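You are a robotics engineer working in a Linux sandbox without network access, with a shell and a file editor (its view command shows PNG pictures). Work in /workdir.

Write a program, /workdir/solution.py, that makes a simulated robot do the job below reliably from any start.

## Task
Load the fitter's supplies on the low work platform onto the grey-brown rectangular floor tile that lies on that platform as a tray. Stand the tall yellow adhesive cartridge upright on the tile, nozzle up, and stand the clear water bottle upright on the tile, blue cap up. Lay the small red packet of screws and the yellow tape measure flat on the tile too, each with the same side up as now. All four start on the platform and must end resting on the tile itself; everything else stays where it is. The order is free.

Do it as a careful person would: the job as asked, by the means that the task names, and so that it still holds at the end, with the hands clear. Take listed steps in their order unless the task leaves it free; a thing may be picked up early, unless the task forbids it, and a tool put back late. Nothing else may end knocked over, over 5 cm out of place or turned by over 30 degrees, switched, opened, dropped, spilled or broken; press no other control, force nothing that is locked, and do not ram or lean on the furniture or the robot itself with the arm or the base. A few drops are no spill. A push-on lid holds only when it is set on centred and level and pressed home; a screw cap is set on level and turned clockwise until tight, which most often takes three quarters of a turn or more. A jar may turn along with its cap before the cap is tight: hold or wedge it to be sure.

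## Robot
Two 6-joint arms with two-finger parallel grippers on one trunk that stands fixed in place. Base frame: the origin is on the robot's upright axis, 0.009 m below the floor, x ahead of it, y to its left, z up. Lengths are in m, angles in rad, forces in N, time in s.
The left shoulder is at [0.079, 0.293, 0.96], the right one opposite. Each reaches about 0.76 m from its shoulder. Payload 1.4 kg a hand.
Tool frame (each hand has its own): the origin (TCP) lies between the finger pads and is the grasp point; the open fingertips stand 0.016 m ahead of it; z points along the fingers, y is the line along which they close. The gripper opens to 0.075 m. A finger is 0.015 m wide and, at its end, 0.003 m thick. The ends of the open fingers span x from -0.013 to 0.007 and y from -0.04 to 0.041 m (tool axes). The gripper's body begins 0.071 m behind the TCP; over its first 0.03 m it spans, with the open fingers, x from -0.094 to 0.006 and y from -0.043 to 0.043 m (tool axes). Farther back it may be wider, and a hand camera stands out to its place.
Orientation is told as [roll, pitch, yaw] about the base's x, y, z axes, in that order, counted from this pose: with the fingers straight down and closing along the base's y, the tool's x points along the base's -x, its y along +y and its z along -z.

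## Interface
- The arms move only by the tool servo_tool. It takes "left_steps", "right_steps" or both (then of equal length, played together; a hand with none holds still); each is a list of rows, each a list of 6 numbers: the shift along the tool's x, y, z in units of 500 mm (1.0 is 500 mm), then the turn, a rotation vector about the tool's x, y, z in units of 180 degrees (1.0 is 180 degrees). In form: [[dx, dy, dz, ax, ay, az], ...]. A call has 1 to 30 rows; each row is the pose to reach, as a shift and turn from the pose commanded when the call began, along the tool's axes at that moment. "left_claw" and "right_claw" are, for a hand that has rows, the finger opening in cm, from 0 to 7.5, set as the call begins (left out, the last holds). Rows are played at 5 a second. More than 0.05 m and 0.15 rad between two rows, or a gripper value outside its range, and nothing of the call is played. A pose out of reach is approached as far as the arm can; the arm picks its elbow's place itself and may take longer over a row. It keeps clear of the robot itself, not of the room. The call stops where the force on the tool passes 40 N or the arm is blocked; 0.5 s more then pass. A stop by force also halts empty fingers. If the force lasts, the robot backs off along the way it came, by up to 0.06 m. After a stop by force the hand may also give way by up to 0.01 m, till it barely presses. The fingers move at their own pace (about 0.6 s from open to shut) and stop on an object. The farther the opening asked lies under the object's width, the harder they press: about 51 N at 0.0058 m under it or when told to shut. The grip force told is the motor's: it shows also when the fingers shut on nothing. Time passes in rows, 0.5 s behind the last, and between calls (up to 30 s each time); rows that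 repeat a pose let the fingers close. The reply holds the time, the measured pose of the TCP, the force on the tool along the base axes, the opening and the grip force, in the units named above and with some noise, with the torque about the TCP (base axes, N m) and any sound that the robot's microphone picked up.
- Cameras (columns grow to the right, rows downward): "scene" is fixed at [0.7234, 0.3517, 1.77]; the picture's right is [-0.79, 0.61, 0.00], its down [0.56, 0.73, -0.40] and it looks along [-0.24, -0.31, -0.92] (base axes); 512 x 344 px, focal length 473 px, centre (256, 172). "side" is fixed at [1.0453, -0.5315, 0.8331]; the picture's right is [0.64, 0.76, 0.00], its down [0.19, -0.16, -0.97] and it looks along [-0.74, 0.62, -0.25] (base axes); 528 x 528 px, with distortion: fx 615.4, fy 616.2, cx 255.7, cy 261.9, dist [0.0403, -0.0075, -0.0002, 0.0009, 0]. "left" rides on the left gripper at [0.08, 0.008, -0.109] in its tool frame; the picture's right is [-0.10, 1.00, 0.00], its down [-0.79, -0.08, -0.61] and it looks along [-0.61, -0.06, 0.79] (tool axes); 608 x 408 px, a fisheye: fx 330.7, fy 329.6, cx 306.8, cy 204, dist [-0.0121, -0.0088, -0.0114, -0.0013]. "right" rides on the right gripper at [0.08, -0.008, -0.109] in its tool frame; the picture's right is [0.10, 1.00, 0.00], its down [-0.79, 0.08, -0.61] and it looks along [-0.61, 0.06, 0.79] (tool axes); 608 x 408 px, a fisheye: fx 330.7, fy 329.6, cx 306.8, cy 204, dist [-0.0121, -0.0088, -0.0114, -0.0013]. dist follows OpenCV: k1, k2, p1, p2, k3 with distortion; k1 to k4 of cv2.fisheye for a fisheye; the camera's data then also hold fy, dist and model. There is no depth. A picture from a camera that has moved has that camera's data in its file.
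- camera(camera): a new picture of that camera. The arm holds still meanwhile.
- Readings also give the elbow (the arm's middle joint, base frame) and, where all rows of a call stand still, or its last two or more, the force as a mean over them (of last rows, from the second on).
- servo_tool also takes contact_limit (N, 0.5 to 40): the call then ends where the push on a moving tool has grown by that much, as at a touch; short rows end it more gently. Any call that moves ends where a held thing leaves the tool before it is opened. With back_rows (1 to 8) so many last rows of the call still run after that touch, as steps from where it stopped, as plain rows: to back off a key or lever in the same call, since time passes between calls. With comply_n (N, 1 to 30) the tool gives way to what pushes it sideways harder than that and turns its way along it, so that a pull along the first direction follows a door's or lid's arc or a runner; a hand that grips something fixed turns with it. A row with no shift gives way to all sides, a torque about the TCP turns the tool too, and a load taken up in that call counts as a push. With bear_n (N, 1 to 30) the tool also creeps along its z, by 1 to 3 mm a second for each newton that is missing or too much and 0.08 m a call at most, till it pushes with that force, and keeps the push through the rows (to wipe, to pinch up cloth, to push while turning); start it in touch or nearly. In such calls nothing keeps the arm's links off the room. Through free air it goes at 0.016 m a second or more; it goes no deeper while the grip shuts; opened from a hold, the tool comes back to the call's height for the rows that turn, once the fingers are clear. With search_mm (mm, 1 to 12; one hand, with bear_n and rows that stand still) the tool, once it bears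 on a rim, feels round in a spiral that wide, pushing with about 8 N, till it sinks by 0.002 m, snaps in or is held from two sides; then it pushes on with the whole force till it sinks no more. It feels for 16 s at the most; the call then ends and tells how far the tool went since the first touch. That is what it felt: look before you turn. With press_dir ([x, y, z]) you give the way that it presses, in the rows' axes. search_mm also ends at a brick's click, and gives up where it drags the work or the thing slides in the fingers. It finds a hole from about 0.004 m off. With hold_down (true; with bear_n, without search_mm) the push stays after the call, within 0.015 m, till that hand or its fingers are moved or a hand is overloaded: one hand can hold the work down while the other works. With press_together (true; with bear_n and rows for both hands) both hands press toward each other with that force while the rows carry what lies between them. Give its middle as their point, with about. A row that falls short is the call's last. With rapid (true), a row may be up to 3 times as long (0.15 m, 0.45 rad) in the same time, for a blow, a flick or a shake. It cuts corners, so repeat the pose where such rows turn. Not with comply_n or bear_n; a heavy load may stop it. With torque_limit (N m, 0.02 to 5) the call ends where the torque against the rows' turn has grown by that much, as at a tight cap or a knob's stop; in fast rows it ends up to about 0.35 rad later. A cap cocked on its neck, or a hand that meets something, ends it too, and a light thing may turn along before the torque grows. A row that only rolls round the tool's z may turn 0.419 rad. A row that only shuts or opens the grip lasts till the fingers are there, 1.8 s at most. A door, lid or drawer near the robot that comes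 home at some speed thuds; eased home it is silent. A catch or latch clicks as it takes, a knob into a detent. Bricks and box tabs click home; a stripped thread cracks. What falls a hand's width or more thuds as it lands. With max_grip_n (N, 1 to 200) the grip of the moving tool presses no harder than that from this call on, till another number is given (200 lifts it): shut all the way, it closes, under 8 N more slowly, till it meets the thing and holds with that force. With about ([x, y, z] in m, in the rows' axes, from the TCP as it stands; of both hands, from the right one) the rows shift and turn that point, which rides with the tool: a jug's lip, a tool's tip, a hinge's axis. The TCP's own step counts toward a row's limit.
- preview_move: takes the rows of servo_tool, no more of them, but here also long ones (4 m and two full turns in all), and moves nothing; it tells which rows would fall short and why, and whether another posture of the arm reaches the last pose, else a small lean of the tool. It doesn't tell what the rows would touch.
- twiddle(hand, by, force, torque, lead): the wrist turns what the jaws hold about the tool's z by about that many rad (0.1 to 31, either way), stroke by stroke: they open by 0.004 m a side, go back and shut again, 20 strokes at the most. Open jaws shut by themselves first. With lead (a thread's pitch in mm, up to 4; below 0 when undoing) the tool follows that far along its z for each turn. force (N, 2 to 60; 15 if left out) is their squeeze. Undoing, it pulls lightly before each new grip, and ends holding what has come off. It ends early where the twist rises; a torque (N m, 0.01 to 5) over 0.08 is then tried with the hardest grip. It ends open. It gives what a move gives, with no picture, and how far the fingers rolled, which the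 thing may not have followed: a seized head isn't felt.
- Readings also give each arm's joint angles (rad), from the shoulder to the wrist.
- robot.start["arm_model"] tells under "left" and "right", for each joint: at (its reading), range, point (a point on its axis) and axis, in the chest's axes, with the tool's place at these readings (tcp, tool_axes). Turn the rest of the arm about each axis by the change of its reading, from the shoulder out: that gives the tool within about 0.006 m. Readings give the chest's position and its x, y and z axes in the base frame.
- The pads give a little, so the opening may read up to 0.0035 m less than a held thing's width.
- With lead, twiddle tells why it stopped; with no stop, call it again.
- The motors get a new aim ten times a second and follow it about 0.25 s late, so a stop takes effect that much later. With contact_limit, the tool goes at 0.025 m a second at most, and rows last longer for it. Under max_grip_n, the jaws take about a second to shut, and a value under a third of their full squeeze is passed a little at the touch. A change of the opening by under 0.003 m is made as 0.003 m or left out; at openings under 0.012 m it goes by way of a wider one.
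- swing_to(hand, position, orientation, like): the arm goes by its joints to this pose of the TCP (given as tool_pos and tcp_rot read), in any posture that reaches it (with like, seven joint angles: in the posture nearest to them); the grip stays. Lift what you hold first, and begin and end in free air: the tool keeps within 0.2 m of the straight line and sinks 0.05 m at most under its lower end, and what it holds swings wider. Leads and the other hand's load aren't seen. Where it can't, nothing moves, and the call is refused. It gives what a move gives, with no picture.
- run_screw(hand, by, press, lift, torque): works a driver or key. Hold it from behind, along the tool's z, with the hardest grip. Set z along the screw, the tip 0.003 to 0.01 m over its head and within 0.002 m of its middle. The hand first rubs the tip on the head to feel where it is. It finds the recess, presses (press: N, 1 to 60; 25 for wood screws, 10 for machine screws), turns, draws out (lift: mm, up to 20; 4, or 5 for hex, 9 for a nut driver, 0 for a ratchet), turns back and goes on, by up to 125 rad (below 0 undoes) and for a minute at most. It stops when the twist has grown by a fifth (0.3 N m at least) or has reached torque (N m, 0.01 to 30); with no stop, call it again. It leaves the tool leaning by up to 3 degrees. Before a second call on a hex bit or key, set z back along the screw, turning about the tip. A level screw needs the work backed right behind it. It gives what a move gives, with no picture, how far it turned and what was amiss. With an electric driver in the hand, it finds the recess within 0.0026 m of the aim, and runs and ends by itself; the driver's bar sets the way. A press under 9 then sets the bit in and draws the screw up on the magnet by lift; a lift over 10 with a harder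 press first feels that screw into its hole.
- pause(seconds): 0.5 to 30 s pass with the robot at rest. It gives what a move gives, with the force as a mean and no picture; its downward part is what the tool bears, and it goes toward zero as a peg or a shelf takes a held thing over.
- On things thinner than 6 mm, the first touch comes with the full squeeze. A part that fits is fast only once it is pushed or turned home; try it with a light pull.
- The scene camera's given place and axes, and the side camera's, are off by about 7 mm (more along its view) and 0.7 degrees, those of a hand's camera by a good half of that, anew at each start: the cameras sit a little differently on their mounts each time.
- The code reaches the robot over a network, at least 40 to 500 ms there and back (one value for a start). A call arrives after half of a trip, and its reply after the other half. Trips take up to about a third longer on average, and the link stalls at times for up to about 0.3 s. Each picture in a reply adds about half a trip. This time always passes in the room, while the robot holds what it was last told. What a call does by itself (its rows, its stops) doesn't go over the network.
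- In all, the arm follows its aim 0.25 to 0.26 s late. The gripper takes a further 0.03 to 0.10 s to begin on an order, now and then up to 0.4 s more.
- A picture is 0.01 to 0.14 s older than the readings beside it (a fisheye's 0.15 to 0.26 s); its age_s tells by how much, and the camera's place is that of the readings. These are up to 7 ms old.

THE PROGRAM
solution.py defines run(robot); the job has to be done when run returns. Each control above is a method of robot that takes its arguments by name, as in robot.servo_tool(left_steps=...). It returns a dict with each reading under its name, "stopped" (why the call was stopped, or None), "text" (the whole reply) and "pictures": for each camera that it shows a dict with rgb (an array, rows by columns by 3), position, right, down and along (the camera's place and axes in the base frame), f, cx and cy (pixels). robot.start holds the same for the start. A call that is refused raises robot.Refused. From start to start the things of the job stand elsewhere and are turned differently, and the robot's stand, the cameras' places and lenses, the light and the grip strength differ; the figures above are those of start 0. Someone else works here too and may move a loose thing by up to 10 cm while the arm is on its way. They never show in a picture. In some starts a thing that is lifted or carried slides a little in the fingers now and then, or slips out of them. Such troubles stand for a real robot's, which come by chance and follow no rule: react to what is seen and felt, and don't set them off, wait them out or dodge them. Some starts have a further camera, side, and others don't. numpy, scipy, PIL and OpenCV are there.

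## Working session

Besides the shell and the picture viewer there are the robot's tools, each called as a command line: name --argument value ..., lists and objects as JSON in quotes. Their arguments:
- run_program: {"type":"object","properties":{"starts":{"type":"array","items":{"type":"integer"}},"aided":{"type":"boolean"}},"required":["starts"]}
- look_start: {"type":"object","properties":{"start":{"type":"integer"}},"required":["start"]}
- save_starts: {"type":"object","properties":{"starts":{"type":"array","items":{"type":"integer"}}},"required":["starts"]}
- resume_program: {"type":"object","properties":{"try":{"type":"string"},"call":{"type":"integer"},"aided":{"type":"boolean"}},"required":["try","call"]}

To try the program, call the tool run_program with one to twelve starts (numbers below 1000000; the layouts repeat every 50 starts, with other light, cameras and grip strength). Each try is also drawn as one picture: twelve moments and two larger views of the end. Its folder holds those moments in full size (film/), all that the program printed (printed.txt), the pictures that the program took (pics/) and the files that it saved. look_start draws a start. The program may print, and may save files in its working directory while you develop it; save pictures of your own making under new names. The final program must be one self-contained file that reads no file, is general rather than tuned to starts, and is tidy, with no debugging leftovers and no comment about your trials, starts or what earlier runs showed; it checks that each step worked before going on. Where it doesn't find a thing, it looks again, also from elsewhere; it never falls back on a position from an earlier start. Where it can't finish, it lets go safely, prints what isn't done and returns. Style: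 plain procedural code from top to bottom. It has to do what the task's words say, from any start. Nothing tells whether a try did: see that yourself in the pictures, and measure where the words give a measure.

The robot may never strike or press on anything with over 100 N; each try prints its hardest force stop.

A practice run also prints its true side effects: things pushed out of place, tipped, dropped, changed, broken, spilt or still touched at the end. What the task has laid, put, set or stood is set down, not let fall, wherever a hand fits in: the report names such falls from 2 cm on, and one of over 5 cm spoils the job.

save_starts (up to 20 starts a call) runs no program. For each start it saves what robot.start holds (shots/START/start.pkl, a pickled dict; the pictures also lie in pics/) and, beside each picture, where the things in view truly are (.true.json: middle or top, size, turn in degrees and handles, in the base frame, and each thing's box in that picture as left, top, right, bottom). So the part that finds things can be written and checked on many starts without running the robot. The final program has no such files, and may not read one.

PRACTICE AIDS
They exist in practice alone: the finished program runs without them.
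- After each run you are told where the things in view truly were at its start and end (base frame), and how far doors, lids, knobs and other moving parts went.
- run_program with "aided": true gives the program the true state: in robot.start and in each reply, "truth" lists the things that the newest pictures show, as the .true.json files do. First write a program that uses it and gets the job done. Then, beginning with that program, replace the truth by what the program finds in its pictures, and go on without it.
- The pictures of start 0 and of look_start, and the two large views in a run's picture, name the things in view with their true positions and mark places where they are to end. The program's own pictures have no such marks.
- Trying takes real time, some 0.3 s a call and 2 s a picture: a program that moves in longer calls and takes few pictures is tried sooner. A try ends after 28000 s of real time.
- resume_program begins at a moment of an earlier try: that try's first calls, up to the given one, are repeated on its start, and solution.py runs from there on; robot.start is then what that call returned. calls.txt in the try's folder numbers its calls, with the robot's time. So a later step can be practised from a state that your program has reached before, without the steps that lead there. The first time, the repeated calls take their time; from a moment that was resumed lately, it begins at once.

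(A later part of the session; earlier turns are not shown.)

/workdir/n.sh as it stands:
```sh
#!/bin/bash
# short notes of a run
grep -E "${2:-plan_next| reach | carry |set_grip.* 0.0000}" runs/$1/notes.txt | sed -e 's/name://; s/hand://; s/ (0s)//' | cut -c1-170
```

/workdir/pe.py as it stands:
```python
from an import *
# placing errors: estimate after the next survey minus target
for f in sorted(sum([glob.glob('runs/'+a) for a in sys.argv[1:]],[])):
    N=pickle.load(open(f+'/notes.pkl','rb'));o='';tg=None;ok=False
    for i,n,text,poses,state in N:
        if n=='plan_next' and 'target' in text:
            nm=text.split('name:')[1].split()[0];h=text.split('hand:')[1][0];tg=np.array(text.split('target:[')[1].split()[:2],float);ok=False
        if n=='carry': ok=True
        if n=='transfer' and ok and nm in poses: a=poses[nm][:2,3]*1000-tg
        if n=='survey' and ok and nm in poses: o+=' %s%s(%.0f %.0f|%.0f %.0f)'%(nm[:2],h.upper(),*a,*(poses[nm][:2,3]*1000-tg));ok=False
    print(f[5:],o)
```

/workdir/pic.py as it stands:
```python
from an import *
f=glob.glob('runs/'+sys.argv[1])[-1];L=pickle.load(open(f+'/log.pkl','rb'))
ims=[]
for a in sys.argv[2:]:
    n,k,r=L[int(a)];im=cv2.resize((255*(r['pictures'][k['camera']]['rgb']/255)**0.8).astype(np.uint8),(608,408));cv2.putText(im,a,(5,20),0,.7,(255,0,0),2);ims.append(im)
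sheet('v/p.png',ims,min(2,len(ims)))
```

run_program --starts '[2,7,8,9,19,57,58,59]' --aided true

```text
start 2: the program ran to its end; ended at 396 s after 241 calls; force stops 0; side effects: none; picture: runs/007_start2/film.png
truly, at the start (base frame, m): grab adhesive cartridge middle [0.354, 0.031, 0.605], turned -112.0 degrees; old floor tile middle [0.519, -0.079, 0.494], turned -78.0 degrees; water bottle middle [0.367, 0.124, 0.6], turned 110.0 degrees; long screws packet middle [0.455, 0.143, 0.503], turned 0.0 degrees; tape measure middle [0.375, -0.16, 0.508], turned -21.0 degrees; tape hook middle [0.38, -0.193, 0.508], slid to -0.0 (shut 0.0, open 0.055); open bag of wall plugs middle [0.42, 0.293, 0.511], turned 5.0 degrees; wall plug middle [0.39, 0.273, 0.495], turned -80.0 degrees; wall plug middle [0.399, 0.274, 0.495], turned -84.0 degrees; wall plug middle [0.408, 0.275, 0.495], turned -86.0 degrees; wall plug middle [0.417, 0.276, 0.495], turned -84.0 degrees; wall plug middle [0.427, 0.277, 0.495], turned -81.0 degrees; wall plug middle [0.436, 0.278, 0.495], turned -81.0 degrees; wall plug middle [0.386, 0.306, 0.495], turned -86.0 degrees; wall plug middle [0.445, 0.279, 0.495], turned -84.0 degrees; wall plug middle [0.395, 0.307, 0.495], turned -85.0 degrees
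truly, at the end (base frame, m): grab adhesive cartridge middle [0.511, -0.167, 0.613], turned -159.0 degrees; old floor tile middle [0.519, -0.079, 0.494], turned -78.0 degrees; water bottle middle [0.542, -0.075, 0.608], turned 81.0 degrees; long screws packet middle [0.477, 0.006, 0.511], turned 102.0 degrees; tape measure middle [0.576, -0.154, 0.516], turned 13.0 degrees; wall plug middle [0.386, 0.306, 0.495], turned -86.0 degrees; wall plug middle [0.395, 0.307, 0.495], turned -85.0 degrees; wall plug middle [0.404, 0.309, 0.495], turned -82.0 degrees; open bag of wall plugs middle [0.42, 0.293, 0.511], turned 5.0 degrees; wall plug middle [0.413, 0.31, 0.495], turned -80.0 degrees; wall plug middle [0.422, 0.311, 0.495], turned -83.0 degrees; wall plug middle [0.432, 0.312, 0.495], turned -86.0 degrees; wall plug middle [0.441, 0.313, 0.495], turned -85.0 degrees; wall plug middle [0.45, 0.314, 0.495], turned -81.0 degrees
truly, parts that move: tape hook slides from 0 (shut) to 55 (open) mm: -0 at the start, -0 to -0 on the way, -0 at the end; impact driver chuck turns from 0 (shut) to 360 (open) degrees: -0 at the start, -0 to -0 on the way, -0 at the end; hop-up right leg lock slides from 0 (shut) to 7 (open) mm: -0 at the start, -0 to -0 on the way, -0 at the end; impact driver trigger slides from 0 (shut) to 7 (open) mm: -0 at the start, -0 to -0 on the way, -0 at the end; impact driver direction switch turns from 0 (shut) to 50 (open) degrees: 0 at the start, 0 to 0 on the way, 0 at the end; hop-up right leg frame turns from 0 (shut) to 95 (open) degrees: 0 at the start, 0 to 0 on the way, -0 at the end
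All four things are on the tile.

start 7: the program ran to its end; ended at 412 s after 233 calls; force stops 0; side effects: none; picture: runs/007_start7/film.png
truly, at the start (base frame, m): grab adhesive cartridge middle [0.365, 0.041, 0.621], turned -69.0 degrees; old floor tile middle [0.542, -0.099, 0.51], turned -93.0 degrees; water bottle middle [0.392, 0.142, 0.616], turned -44.0 degrees; long screws packet middle [0.493, 0.15, 0.519], turned -105.0 degrees; tape measure middle [0.365, -0.059, 0.524], turned -51.0 degrees; open bag of wall plugs middle [0.471, 0.262, 0.527], turned -5.0 degrees; wall plug middle [0.438, 0.247, 0.511], turned -91.0 degrees; wall plug middle [0.447, 0.246, 0.511], turned -94.0 degrees; wall plug middle [0.456, 0.246, 0.511], turned -96.0 degrees; wall plug middle [0.465, 0.245, 0.511], turned -94.0 degrees; wall plug middle [0.44, 0.281, 0.511], turned -96.0 degrees; wall plug middle [0.475, 0.245, 0.511], turned -91.0 degrees; wall plug middle [0.449, 0.28, 0.511], turned -96.0 degrees; wall plug middle [0.458, 0.28, 0.511], turned -92.0 degrees; wall plug middle [0.484, 0.244, 0.511], turned -91.0 degrees; tape hook middle [0.352, -0.089, 0.524], slid to -0.0 (shut 0.0, open 0.055)
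truly, at the end (base frame, m): grab adhesive cartridge middle [0.504, -0.184, 0.629], turned -102.0 degrees; old floor tile middle [0.543, -0.099, 0.51], turned -93.0 degrees; water bottle middle [0.568, -0.104, 0.624], turned -75.0 degrees; long screws packet middle [0.531, -0.01, 0.527], turned -94.0 degrees; tape measure middle [0.574, -0.187, 0.532], turned -93.0 degrees; wall plug middle [0.44, 0.281, 0.511], turned -96.0 degrees
truly, parts that move: tape hook slides from 0 (shut) to 55 (open) mm: -0 at the start, -0 to -0 on the way, -0 at the end; hop-up right leg lock slides from 0 (shut) to 7 (open) mm: -0 at the start, -0 to -0 on the way, -0 at the end; impact driver chuck turns from 0 (shut) to 360 (open) degrees: -0 at the start, -0 to -0 on the way, -0 at the end; impact driver direction switch turns from 0 (shut) to 50 (open) degrees: 0 at the start, 0 to 0 on the way, 0 at the end; impact driver trigger slides from 0 (shut) to 7 (open) mm: -0 at the start, -0 to -0 on the way, -0 at the end; hop-up right leg frame turns from 0 (shut) to 95 (open) degrees: -0 at the start, -0 to -0 on the way, -0 at the end
All four things are on the tile.

start 8: the program ran to its end; ended at 445 s after 247 calls; force stops 0; side effects: none; picture: runs/007_start8/film.png
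truly, at the start (base frame, m): grab adhesive cartridge middle [0.351, -0.041, 0.615], turned 68.0 degrees; old floor tile middle [0.551, -0.116, 0.504], turned -100.0 degrees; water bottle middle [0.397, 0.105, 0.61], turned -60.0 degrees; long screws packet middle [0.499, 0.11, 0.513], turned -158.0 degrees; tape measure middle [0.384, -0.202, 0.518], turned -82.0 degrees; tape hook middle [0.357, -0.221, 0.518], slid to -0.0 (shut 0.0, open 0.055); impact driver chuck middle [0.557, 0.068, 0.528], turned to -0.0 degrees (shut 0.0, open 360.0); wall plug middle [0.438, 0.236, 0.505], turned -91.0 degrees; wall plug middle [0.447, 0.235, 0.505], turned -94.0 degrees; open bag of wall plugs middle [0.471, 0.251, 0.521], turned -5.0 degrees; wall plug middle [0.456, 0.234, 0.505], turned -96.0 degrees; wall plug middle [0.465, 0.234, 0.505], turned -94.0 degrees; wall plug middle [0.474, 0.233, 0.505], turned -91.0 degrees; hop-up platform middle [0.499, 0.002, 0.439], turned -100.0 degrees; wall plug middle [0.484, 0.233, 0.505], turned -91.0 degrees; impact driver trigger middle [0.607, 0.112, 0.53], slid to -0.0 (shut 0.0, open 0.007)
truly, at the end (base frame, m): grab adhesive cartridge middle [0.504, -0.194, 0.623], turned 25.0 degrees; old floor tile middle [0.551, -0.116, 0.504], turned -100.0 degrees; water bottle middle [0.572, -0.116, 0.618], turned -91.0 degrees; long screws packet middle [0.545, -0.021, 0.521], turned -110.0 degrees; tape measure middle [0.571, -0.204, 0.526], turned -99.0 degrees
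truly, parts that move: tape hook slides from 0 (shut) to 55 (open) mm: -0 at the start, -0 to -0 on the way, -0 at the end; impact driver chuck turns from 0 (shut) to 360 (open) degrees: -0 at the start, -0 to -0 on the way, 0 at the end; impact driver trigger slides from 0 (shut) to 7 (open) mm: -0 at the start, -0 to -0 on the way, -0 at the end; hop-up right leg lock slides from 0 (shut) to 7 (open) mm: -0 at the start, -0 to -0 on the way, -0 at the end; impact driver direction switch turns from 0 (shut) to 50 (open) degrees: 0 at the start, 0 to 0 on the way, 0 at the end; hop-up right leg frame turns from 0 (shut) to 95 (open) degrees: 0 at the start, 0 to 0 on the way, -0 at the end
All four things are on the tile.

start 9: the program ran to its end; ended at 323 s after 213 calls; force stops 0; side effects: none; picture: runs/007_start9/film.png
truly, at the start (base frame, m): grab adhesive cartridge middle [0.424, 0.02, 0.61], turned -42.0 degrees; old floor tile middle [0.56, -0.09, 0.499], turned -85.0 degrees; water bottle middle [0.385, 0.096, 0.605], turned -88.0 degrees; long screws packet middle [0.496, 0.119, 0.508], turned 90.0 degrees; tape measure middle [0.359, -0.175, 0.513], turned 91.0 degrees; tape hook middle [0.388, -0.159, 0.513], slid to -0.0 (shut 0.0, open 0.055); hop-up right leg lock middle [0.492, -0.32, 0.447], slid to -0.0 (shut 0.0, open 0.007); impact driver chuck middle [0.549, 0.088, 0.523], turned to -0.0 degrees (shut 0.0, open 360.0); open bag of wall plugs middle [0.437, 0.257, 0.516], turned 3.0 degrees; wall plug middle [0.407, 0.237, 0.5], turned -82.0 degrees; wall plug middle [0.416, 0.238, 0.5], turned -86.0 degrees; wall plug middle [0.425, 0.239, 0.5], turned -88.0 degrees; wall plug middle [0.434, 0.24, 0.5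], turned -86.0 degrees; wall plug middle [0.443, 0.24, 0.5], turned -82.0 degrees; wall plug middle [0.452, 0.241, 0.5], turned -83.0 degrees; wall plug middle [0.462, 0.242, 0.5], turned -86.0 degrees
truly, at the end (base frame, m): grab adhesive cartridge middle [0.535, -0.166, 0.618], turned -98.0 degrees; old floor tile middle [0.561, -0.09, 0.499], turned -85.0 degrees; water bottle middle [0.588, -0.079, 0.613], turned -115.0 degrees; long screws packet middle [0.528, 0.002, 0.516], turned 93.0 degrees; tape measure middle [0.601, -0.168, 0.521], turned 1.0 degrees
truly, parts that move: tape hook slides from 0 (shut) to 55 (open) mm: -0 at the start, -0 to -0 on the way, -0 at the end; hop-up right leg lock slides from 0 (shut) to 7 (open) mm: -0 at the start, -0 to -0 on the way, -0 at the end; impact driver chuck turns from 0 (shut) to 360 (open) degrees: -0 at the start, -0 to -0 on the way, -0 at the end; impact driver trigger slides from 0 (shut) to 7 (open) mm: -0 at the start, -0 to -0 on the way, -0 at the end; impact driver direction switch turns from 0 (shut) to 50 (open) degrees: 0 at the start, 0 to 0 on the way, 0 at the end; hop-up right leg frame turns from 0 (shut) to 95 (open) degrees: 0 at the start, 0 to 0 on the way, -0 at the end
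All four things are on the tile.

start 19: the program ran to its end; ended at 1019 s after 534 calls; force stops 0; side effects: water bottle tipped; water bottle on the floor; water bottle was dropped, not set down; picture: runs/007_start19/film.png
truly, at the start (base frame, m): grab adhesive cartridge middle [0.459, 0.022, 0.607], turned 17.0 degrees; old floor tile middle [0.593, -0.083, 0.496], turned -91.0 degrees; water bottle middle [0.453, 0.109, 0.602], turned -60.0 degrees; long screws packet middle [0.575, 0.161, 0.505], turned 176.0 degrees; tape measure middle [0.43, -0.131, 0.51], turned -139.0 degrees; wall plug middle [0.475, 0.258, 0.497], turned -88.0 degrees; open bag of wall plugs middle [0.507, 0.275, 0.513], turned -3.0 degrees; wall plug middle [0.484, 0.258, 0.497], turned -92.0 degrees; wall plug middle [0.493, 0.258, 0.497], turned -94.0 degrees; wall plug middle [0.502, 0.258, 0.497], turned -92.0 degrees; wall plug middle [0.475, 0.292, 0.497], turned -94.0 degrees; wall plug middle [0.484, 0.292, 0.497], turned -93.0 degrees; wall plug middle [0.511, 0.258, 0.497], turned -88.0 degrees; wall plug middle [0.494, 0.292, 0.497], turned -90.0 degrees; wall plug middle [0.521, 0.258, 0.497], turned -89.0 degrees; wall plug middle [0.503, 0.292, 0.497], turned -88.0 degrees
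truly, at the end (base frame, m): grab adhesive cartridge middle [0.555, -0.176, 0.615], turned -26.0 degrees; old floor tile middle [0.593, -0.083, 0.496], turned -91.0 degrees; water bottle middle [0.471, 0.425, 0.023], turned 83.0 degrees; long screws packet middle [0.582, -0.078, 0.513], turned -97.0 degrees; tape measure middle [0.625, -0.168, 0.518], turned -178.0 degrees
truly, parts that move: tape hook slides from 0 (shut) to 55 (open) mm: -0 at the start, -0 to -0 on the way, -0 at the end; hop-up right leg lock slides from 0 (shut) to 7 (open) mm: -0 at the start, -0 to -0 on the way, -0 at the end; impact driver chuck turns from 0 (shut) to 360 (open) degrees: -0 at the start, -1.5 to -0 on the way, -1.5 at the end; impact driver direction switch turns from 0 (shut) to 50 (open) degrees: 0 at the start, 0 to 0 on the way, 0 at the end; impact driver trigger slides from 0 (shut) to 7 (open) mm: -0 at the start, -0 to -0 on the way, -0 at the end; hop-up right leg frame turns from 0 (shut) to 95 (open) degrees: 0 at the start, 0 to 0 on the way, -0 at the end
Not on the tile: bottle.

start 57: the program ran to its end; ended at 403 s after 257 calls; force stops 0; side effects: none; picture: runs/007_start57/film.png
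truly, at the start (base frame, m): grab adhesive cartridge middle [0.365, 0.041, 0.614], turned -69.0 degrees; old floor tile middle [0.542, -0.099, 0.503], turned -93.0 degrees; water bottle middle [0.392, 0.142, 0.609], turned -44.0 degrees; long screws packet middle [0.493, 0.15, 0.512], turned -105.0 degrees; tape measure middle [0.365, -0.059, 0.517], turned -51.0 degrees; wall plug middle [0.438, 0.247, 0.504], turned -91.0 degrees; open bag of wall plugs middle [0.471, 0.262, 0.52], turned -5.0 degrees; wall plug middle [0.447, 0.246, 0.504], turned -94.0 degrees; wall plug middle [0.456, 0.246, 0.504], turned -96.0 degrees; wall plug middle [0.465, 0.245, 0.504], turned -94.0 degrees; wall plug middle [0.44, 0.281, 0.504], turned -96.0 degrees; wall plug middle [0.475, 0.245, 0.504], turned -91.0 degrees; wall plug middle [0.449, 0.28, 0.504], turned -96.0 degrees; wall plug middle [0.458, 0.28, 0.504], turned -92.0 degrees; wall plug middle [0.484, 0.244, 0.504], turned -91.0 degrees; wall plug middle [0.467, 0.279, 0.504], turned -90.0 degrees
truly, at the end (base frame, m): grab adhesive cartridge middle [0.509, -0.181, 0.622], turned -102.0 degrees; old floor tile middle [0.543, -0.099, 0.503], turned -93.0 degrees; water bottle middle [0.567, -0.1, 0.617], turned -75.0 degrees; long screws packet middle [0.528, -0.006, 0.52], turned -95.0 degrees; tape measure middle [0.574, -0.186, 0.525], turned -93.0 degrees
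truly, parts that move: tape hook slides from 0 (shut) to 55 (open) mm: -0 at the start, -0 to -0 on the way, -0 at the end; hop-up right leg lock slides from 0 (shut) to 7 (open) mm: -0 at the start, -0 to -0 on the way, -0 at the end; impact driver chuck turns from 0 (shut) to 360 (open) degrees: -0 at the start, -0 to -0 on the way, -0 at the end; impact driver direction switch turns from 0 (shut) to 50 (open) degrees: 0 at the start, 0 to 0 on the way, 0 at the end; impact driver trigger slides from 0 (shut) to 7 (open) mm: -0 at the start, -0 to -0 on the way, -0 at the end; hop-up right leg frame turns from 0 (shut) to 95 (open) degrees: -0 at the start, -0 to -0 on the way, -0 at the end
All four things are on the tile.

start 58: the program ran to its end; ended at 472 s after 292 calls; force stops 0; side effects: none; picture: runs/007_start58/film.png
truly, at the start (base frame, m): grab adhesive cartridge middle [0.351, -0.041, 0.606], turned 68.0 degrees; old floor tile middle [0.551, -0.116, 0.495], turned -100.0 degrees; water bottle middle [0.397, 0.105, 0.601], turned -60.0 degrees; long screws packet middle [0.499, 0.11, 0.504], turned -158.0 degrees; tape measure middle [0.384, -0.202, 0.509], turned -82.0 degrees; wall plug middle [0.438, 0.236, 0.496], turned -91.0 degrees; wall plug middle [0.447, 0.235, 0.496], turned -94.0 degrees; wall plug middle [0.456, 0.234, 0.496], turned -96.0 degrees; open bag of wall plugs middle [0.471, 0.251, 0.512], turned -5.0 degrees; wall plug middle [0.465, 0.234, 0.496], turned -94.0 degrees; wall plug middle [0.474, 0.233, 0.496], turned -91.0 degrees; impact driver chuck middle [0.557, 0.068, 0.519], turned to -0.0 degrees (shut 0.0, open 360.0); wall plug middle [0.484, 0.233, 0.496], turned -91.0 degrees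; wall plug middle [0.493, 0.232, 0.496], turned -95.0 degrees; wall plug middle [0.44, 0.269, 0.496], turned -96.0 degrees; wall plug middle [0.449, 0.269, 0.496], turned -96.0 degrees
truly, at the end (base frame, m): grab adhesive cartridge middle [0.518, -0.103, 0.614], turned 35.0 degrees; old floor tile middle [0.551, -0.116, 0.495], turned -100.0 degrees; water bottle middle [0.594, -0.043, 0.609], turned -85.0 degrees; long screws packet middle [0.561, -0.208, 0.512], turned -94.0 degrees; tape measure middle [0.584, -0.126, 0.517], turned 172.0 degrees
truly, parts that move: impact driver chuck turns from 0 (shut) to 360 (open) degrees: -0 at the start, -0 to -0 on the way, -0 at the end; tape hook slides from 0 (shut) to 55 (open) mm: -0 at the start, -0 to -0 on the way, -0 at the end; hop-up right leg lock slides from 0 (shut) to 7 (open) mm: -0 at the start, -0 to -0 on the way, -0 at the end; impact driver direction switch turns from 0 (shut) to 50 (open) degrees: 0 at the start, 0 to 0 on the way, 0 at the end; impact driver trigger slides from 0 (shut) to 7 (open) mm: -0 at the start, -0 to -0 on the way, -0 at the end; hop-up right leg frame turns from 0 (shut) to 95 (open) degrees: -0 at the start, -0 to -0 on the way, -0 at the end
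All four things are on the tile.

start 59: the program ran to its end; ended at 353 s after 219 calls; force stops 0; side effects: driver chuck was changed; picture: runs/007_start59/film.png
truly, at the start (base frame, m): grab adhesive cartridge middle [0.424, 0.02, 0.615], turned -42.0 degrees; old floor tile middle [0.56, -0.09, 0.504], turned -85.0 degrees; water bottle middle [0.385, 0.096, 0.61], turned -88.0 degrees; long screws packet middle [0.496, 0.119, 0.513], turned 90.0 degrees; tape measure middle [0.359, -0.175, 0.518], turned 91.0 degrees; impact driver chuck middle [0.549, 0.088, 0.528], turned to -0.0 degrees (shut 0.0, open 360.0); tape hook middle [0.388, -0.159, 0.518], slid to -0.0 (shut 0.0, open 0.055); wall plug middle [0.407, 0.237, 0.505], turned -82.0 degrees; wall plug middle [0.416, 0.238, 0.505], turned -86.0 degrees; wall plug middle [0.425, 0.239, 0.505], turned -88.0 degrees; open bag of wall plugs middle [0.437, 0.257, 0.521], turned 3.0 degrees; wall plug middle [0.434, 0.24, 0.505], turned -86.0 degrees; wall plug middle [0.443, 0.24, 0.505], turned -82.0 degrees; wall plug middle [0.452, 0.241, 0.505], turned -83.0 degrees; wall plug middle [0.462, 0.242, 0.505], turned -86.0 degrees; hop-up platform middle [0.501, 0.015, 0.439], turned -91.0 degrees
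truly, at the end (base frame, m): grab adhesive cartridge middle [0.53, -0.183, 0.623], turned -99.0 degrees; old floor tile middle [0.561, -0.09, 0.504], turned -85.0 degrees; water bottle middle [0.582, -0.096, 0.618], turned -117.0 degrees; long screws packet middle [0.529, 0.0, 0.521], turned 82.0 degrees; tape measure middle [0.601, -0.176, 0.526], turned 95.0 degrees; wall plug middle [0.404, 0.271, 0.505], turned -87.0 degrees
truly, parts that move: impact driver chuck turns from 0 (shut) to 360 (open) degrees: -0 at the start, -0 to 93.1 on the way, 93.1 at the end; tape hook slides from 0 (shut) to 55 (open) mm: -0 at the start, -0 to -0 on the way, -0 at the end; impact driver trigger slides from 0 (shut) to 7 (open) mm: -0 at the start, -0 to -0 on the way, -0 at the end; hop-up right leg lock slides from 0 (shut) to 7 (open) mm: -0 at the start, -0 to -0 on the way, -0 at the end; impact driver direction switch turns from 0 (shut) to 50 (open) degrees: 0 at the start, 0 to 0 on the way, 0 at the end; hop-up right leg frame turns from 0 (shut) to 95 (open) degrees: 0 at the start, 0 to 0 on the way, -0 at the end
All four things are on the tile.
```

```bash
cd /workdir && python ev.py '007*' | sed 's/: the held thing left the tool; the comm[a-z]*//g; s/stopped in //g' | fold -w 230; python pe.py '007*' | fold -w 230
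```

```text
007_start19 38-58 taR w69 t1,0 d0; 85-107 caR w48 t1,0 d0; 141 STOP row 12 (right hand); 141 SLIDE bo [ 168.  348. -629.] tilt 90; 142 SLIDE bo [ 8.  6. -1.] tilt 90; 143 SLIDE bo [ -1.   1. -26.] tilt 90; 145 SLIDE bo [ 7. -0.  3
.] tilt 90; 146 SLIDE bo [ 0.  0. -7.] tilt 90; 147 SLIDE bo [ 0. -0. -7.] tilt 90; 148 SLIDE bo [ 1. -2. -7.] tilt 90; 149 SLIDE bo [ 26.   1. -38.] tilt 90; 136-150 boR w30 t90,90 d0; 206 STOP row 16 (left hand); 206 SLIDE pa [-
13.  25. -66.] tilt 10; 208 SLIDE pa [  2.  -2. -24.] tilt 10; 212 SLIDE pa [ 0.  1. -8.] tilt 10; 213 SLIDE pa [-0. -1. -7.] tilt 10; 214 SLIDE pa [ 19.  -1. -78.] tilt 10; 215 SLIDE pa [  1.  -3. -81.] tilt 10; 199-216 paL w52 t
10,10 d0; 364 SLIDE pa [ 6.  5. -2.] tilt 9; 359-381 paL w51 t10,1 d0; 383 MOVED pa [-5.  4.  0.] tilt 0 tcp-dist 15; 384 MOVED pa [-4.  3.  0.] tilt 0 tcp-dist 21; 440-461 paR w48 t1,0 d0
007_start2 47-66 taR w68 t1,1 d1; 92-111 caR w47 t1,0 d0; 138-160 boR w30 t1,1 d1; 179 MOVED pa [-66.  37.   0.] tilt 0 tcp-dist 52; 180 MOVED pa [-5.  3.  0.] tilt 0; 209 SLIDE pa [-0.  8. -1.] tilt 1; 213 SLIDE pa [ 9.  1. -0.] 
tilt 1; 204-228 paL w49 t1,0 d0
007_start57 50 MOVED ta [ 18. -51.   0.] tilt 0 tcp-dist 48; 74-95 taR w70 t1,0 d0; 121-142 caR w47 t1,1 d0; 169-191 boR w30 t1,0 d0; 222-244 paL w48 t1,0 d0
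007_start58 28 MOVED ta [-7. 72.  0.] tilt 0 tcp-dist 52; 52-77 taR w68 t1,0 d0; 103-122 caR w48 t1,0 d0; 149-170 boR w29 t1,0 d0; 197-222 paL w49 t1,0 d0; 260 SLIDE pa [3. 8. 6.] tilt 0; 253-279 paR w48 t1,0 d0
007_start59 35-54 taR w70 t1,1 d0; 80-101 caR w47 t1,0 d0; 128-151 boR w29 t1,1 d0; 180-206 paL w48 t8,0 d0; 208 MOVED pa [-1.  4.  0.] tilt 0 tcp-dist 22
007_start7 35-55 taR w70 t1,1 d0; 82-104 caR w47 t1,1 d0; 130-152 boR w29 t1,0 d0; 179 MOVED pa [-70. -68.   0.] tilt 0 tcp-dist 48; 201-220 paL w49 t1,1 d0
007_start8 40 SLIDE ta [-2.  2. -7.] tilt 1; 35-54 taR w70 t1,1 d0; 81-101 caR w48 t1,0 d0; 127-150 boR w29 t1,1 d0; 185 STOP row 10 (left hand); 185 SLIDE pa [-12.  20. -30.] tilt 0; 187 SLIDE pa [  2.   1. -26.] tilt 0; 190 SLID
E pa [ 0. -1. -8.] tilt 0; 192 SLIDE pa [-2. -0. -9.] tilt 0; 193 SLIDE pa [ 22.  -1. -77.] tilt 0; 194 SLIDE pa [  -1.   -3. -118.] tilt 0; 180-195 paL w49 t0,0 d0; 215-234 paL w49 t1,0 d0
007_start9 35-54 taR w68 t1,1 d1; 80-102 caR w47 t1,1 d1; 130-152 boR w30 t1,0 d0; 179-200 paL w48 t1,0 d0
007_start19  taR(4 0|4 0) caR(4 1|3 1) paL(4 1|-2 46) paL(-0 -1|-2 4) paR(3 1|3 1)
007_start2  taR(6 2|9 3) caR(7 2|6 2) boR(-0 -1|-2 -0) paL(2 -1|3 -2)
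007_start57  taR(4 1|6 2) caR(7 -0|6 0) boR(1 1|1 1) paL(1 -0|5 -3)
007_start58  taR(2 1|4 -0) caR(2 -0|4 0) boR(5 2|4 -1) paL(1 -1|-0 -0) paR(2 0|5 -2)
007_start59  taR(4 1|4 -1) caR(3 1|1 -0) boR(3 2|-1 -2) paL(-1 1|2 0)
007_start7  taR(6 0|7 -1) caR(6 0|2 -1) boR(3 1|2 -0) paL(3 -2|6 -3)
007_start8  taR(4 1|5 -1) caR(2 2|3 -1) boR(2 -1|-1 -1) paL(2 -1|-77 77) paL(5 -4|8 -5)
007_start9  taR(6 1|8 5) caR(5 3|5 2) boR(5 5|3 5) paL(3 -0|5 -2)
```

```bash
cd /workdir && ./n.sh 007_start19 'plan_next|reach.*False|carry .*False|deliver' | head -20; ./n.sh 007_start59 'plan_next|reach|carry .*False|deliver' | tail -4
```

```text
21-20 plan_next (tape cartridge bottle packet) -> {tape right hold:[-7 0 24 y-0 t42] score:-0.6985 target:[622 -170 498 y-1 t0]} (3s)
41-58 deliver tape -> True
71-70 plan_next (cartridge bottle packet) -> {cartridge right hold:[-1 -2 175 y54 t40] score:-0.1521 target:[553 -178 498 y-40 t0]} (8s)
88-107 deliver cartridge -> True
121-120 plan_next (bottle packet) -> {bottle right hold:[-1 -1 218 y46 t35] score:-0.1430 target:[612 -83 499 y-25 t0]} (1s)
139-141 carry bottle [612 -83 499 y-25 t0] -> False
139-143 deliver bottle -> False
186-185 plan_next (bottle packet) -> {packet left hold:[21 -0 27 y180 t40] score:-6.1596 target:[564 11 498 y162 t0]} (2s)
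202-206 carry packet [564 11 498 y162 t0] -> False (1s)
202-208 deliver packet -> False (1s)
252-251 plan_next (bottle packet) -> {packet left hold:[0 0 22 y-0 t42] score:-3.2979 target:[565 10 499 y-19 t0]} (1s)
252-260 reach packet -> False (1s)
299-298 plan_next (bottle packet) -> {packet left hold:[0 0 22 y-0 t42] score:-4.3593 target:[564 11 499 y-19 t0]} (1s)
299-305 reach packet -> False
344-343 plan_next (bottle packet) -> {packet left hold:[-14 0 22 y-0 t32] score:-3.8290 target:[459 62 490 y42 t0]} (2s)
362-381 deliver packet -> True
425-424 plan_next (bottle packet) -> {packet right hold:[-7 0 22 y-0 t42] score:-0.9185 target:[579 -79 499 y-6 t0]} (1s)
443-461 deliver packet -> True
505-504 plan_next (bottle) -> None
520-519 plan_next (bottle) -> None
131-151 deliver bottle -> True
165-164 plan_next (packet) -> {packet left hold:[-7 0 22 y-0 t42] score:-0.8032 target:[528 -2 508 y1 t0]} (1s)
165-179 reach packet -> True
183-206 deliver packet -> True
```

```bash
cd /workdir && ./n.sh 007_start19 'carry_path' | sed -n '5,9p'; python an.py 007_start19 136 141 bottle | cut -c1-220; python an.py 007_start19 199 206 packet | cut -c1-150; ./n.sh 007_start59 'carry_path' | tail -1; python an.py 007_start59 176 194 packet | cut -c1-150; python pic.py 007_start19 140 120 200 205
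```

```text
121-120 carry_path bottle [452 108 708 y46 t35] 0.1000 -> ([452 108 737 y46 t35] [531 12 737 y34 t35] [611 -83 737 y21 t35])
139-138 carry_path bottle [453 109 710 y46 t35] 0.2600 -> ([453 109 736 y46 t35] [532 13 736 y34 t35] [611 -83 736 y21 t35])
186-185 carry_path packet [576 182 518 y-94 t40] 0.1000 -> ([576 182 573 y-94 t40] [520 140 573 y-56 t40] [544 18 573 y-18 t40]) (1s)
202-201 carry_path packet [574 183 519 y-94 t39] 0.2600 -> ([574 183 575 y-94 t39] [519 100 575 y-56 t39] [544 17 575 y-18 t40]) (1s)
252-251 carry_path packet [561 58 521 y-32 t42] 0.1000 -> ([561 58 541 y-32 t42] [563 34 541 y-26 t42] [565 10 541 y-19 t42])
136 r 7 cmd [0. 0. 0.] pos [447.  118.3 716.3] F [-1.9, -1.8, 2.4] w 29.6  ([0.453, 0.109, 0.602], 0)
137 camera right
138 r 6 cmd [18.3 20.1 40.5] pos [448.3 118.7 718.4] F [-2.9, -1.6, -3.0] w 29.6  ([0.453, 0.109, 0.602], 0)
139 r 4 cmd [ 2.4  1.9 30.3] pos [446.4 117.5 740. ] F [4.3, 4.1, -7.1] w 29.6  ([0.45, 0.106, 0.623], 1)
140 camera right
141 r 16 cmd [  70.3 -116.1    4.5] pos [534.7  47.6 769.8] F [0.8, 0.9, 0.3] w 0.0 stopped in row 12 (right hand): the held thing left the tool; the commanded pose is now the measured one ([0.469, 0.416, 0.024], 90)
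199 l 7 cmd [0. 0. 0.] pos [576.2 173.6 516.7] F [-1.9, 0.6, 2.0] w 51.6  ([0.575, 0.161, 0.505], 0)
200 camera left
201 l 3 cmd [ 9.1 -2.5 14. ] pos [576.4 173.1 517.1] F [4.2, -0.2, -5.9] w 51.6  ([0.575, 0.161, 0.505], 0)
202 l 8 cmd [ 1.5 -0.3 56.6] pos [573.3 173.8 570.6] F [5.0, -0.2, -4.2] w 51.6  ([0.571, 0.161, 0.558], 0)
203 camera left
204 l 27 cmd [ 14.1 -96.4   6.1] pos [524.3  92.5 577.8] F [2.9, -0.9, -5.0] w 51.2  ([0.535, 0.084, 0.562], 1)
205 camera left
206 l 26 cmd [ 50.1 -67.6   0.7] pos [546.7  30.9 592.4] F [1.4, -0.2, 0.5] w 32.0 stopped in row 16 (left hand): the held thing left the tool; the co
183-182 carry_path packet [489 119 523 y-1 t42] 0.2600 -> ([489 119 550 y-1 t42] [505 58 550 y0 t42] [521 -2 550 y1 t42])
176 l 2 cmd [-0.7 -2.3 -6.5] pos [487.5 121.3 529.5] F [-1.4, 0.5, 2.0] w 64.1  ([0.496, 0.119, 0.513], 0)
177 l 2 cmd [ 0.1 -0.  -6.6] pos [489.9 119.8 524.8] F [-2.3, 0.7, 4.1] w 64.1  ([0.496, 0.119, 0.513], 0)
178 l 2 cmd [-1.4  0.9 -6.1] pos [489.4 120.6 519.5] F [-1.5, 1.3, 3.5] w 64.1  ([0.496, 0.119, 0.513], 0)
179 l 2 cmd [ 0.7 -1.  -1.6] pos [488.7 120.  517. ] F [-1.7, 2.0, 6.1] w 64.1  ([0.496, 0.119, 0.513], 0)
180 l 7 cmd [0. 0. 0.] pos [489.  120.  517.2] F [-0.5, 1.7, 3.8] w 48.4  ([0.496, 0.119, 0.513], 0)
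181 camera left
182 l 3 cmd [ 7.4 -3.  11.9] pos [488.5 120.4 517.8] F [1.0, -0.7, -2.7] w 48.4  ([0.495, 0.119, 0.513], 0)
183 l 5 cmd [ 0.4  0.1 28. ] pos [488.3 120.3 542.8] F [2.1, -1.2, -5.9] w 48.4  ([0.495, 0.119, 0.538], 0)
184 camera left
185 l 8 cmd [ 20.6 -57.2 -11. ] pos [496.5 103.8 541. ] F [-4.9, 8.8, 4.7] w 48.4  ([0.503, 0.107, 0.536], 8)
186 camera left
187 l 7 cmd [  7.  -45.7  11.4] pos [505.3  61.  545.4] F [-5.8, 8.3, 5.4] w 48.4  ([0.512, 0.063, 0.54], 1)
188 camera left
189 l 8 cmd [ 11.4 -59.9   7. ] pos [523.6 -38.6 567.4] F [-4.7, 4.1, 3.5] w 48.4  ([0.53, -0.041, 0.562], 7)
190 camera left
191 l 7 cmd [ -4.2  45.1 -18. ] pos [525.   -6.4 549.5] F [-3.9, 3.3, 3.5] w 48.4  ([0.53, -0.01, 0.544], 1)
192 camera left
193 l 3 cmd [-3.2 10.9 -5.1] pos [524.2   0.5 547.1] F [-2.0, 2.2, 3.2] w 48.4  ([0.529, -0.004, 0.542], 0)
194 camera left
```

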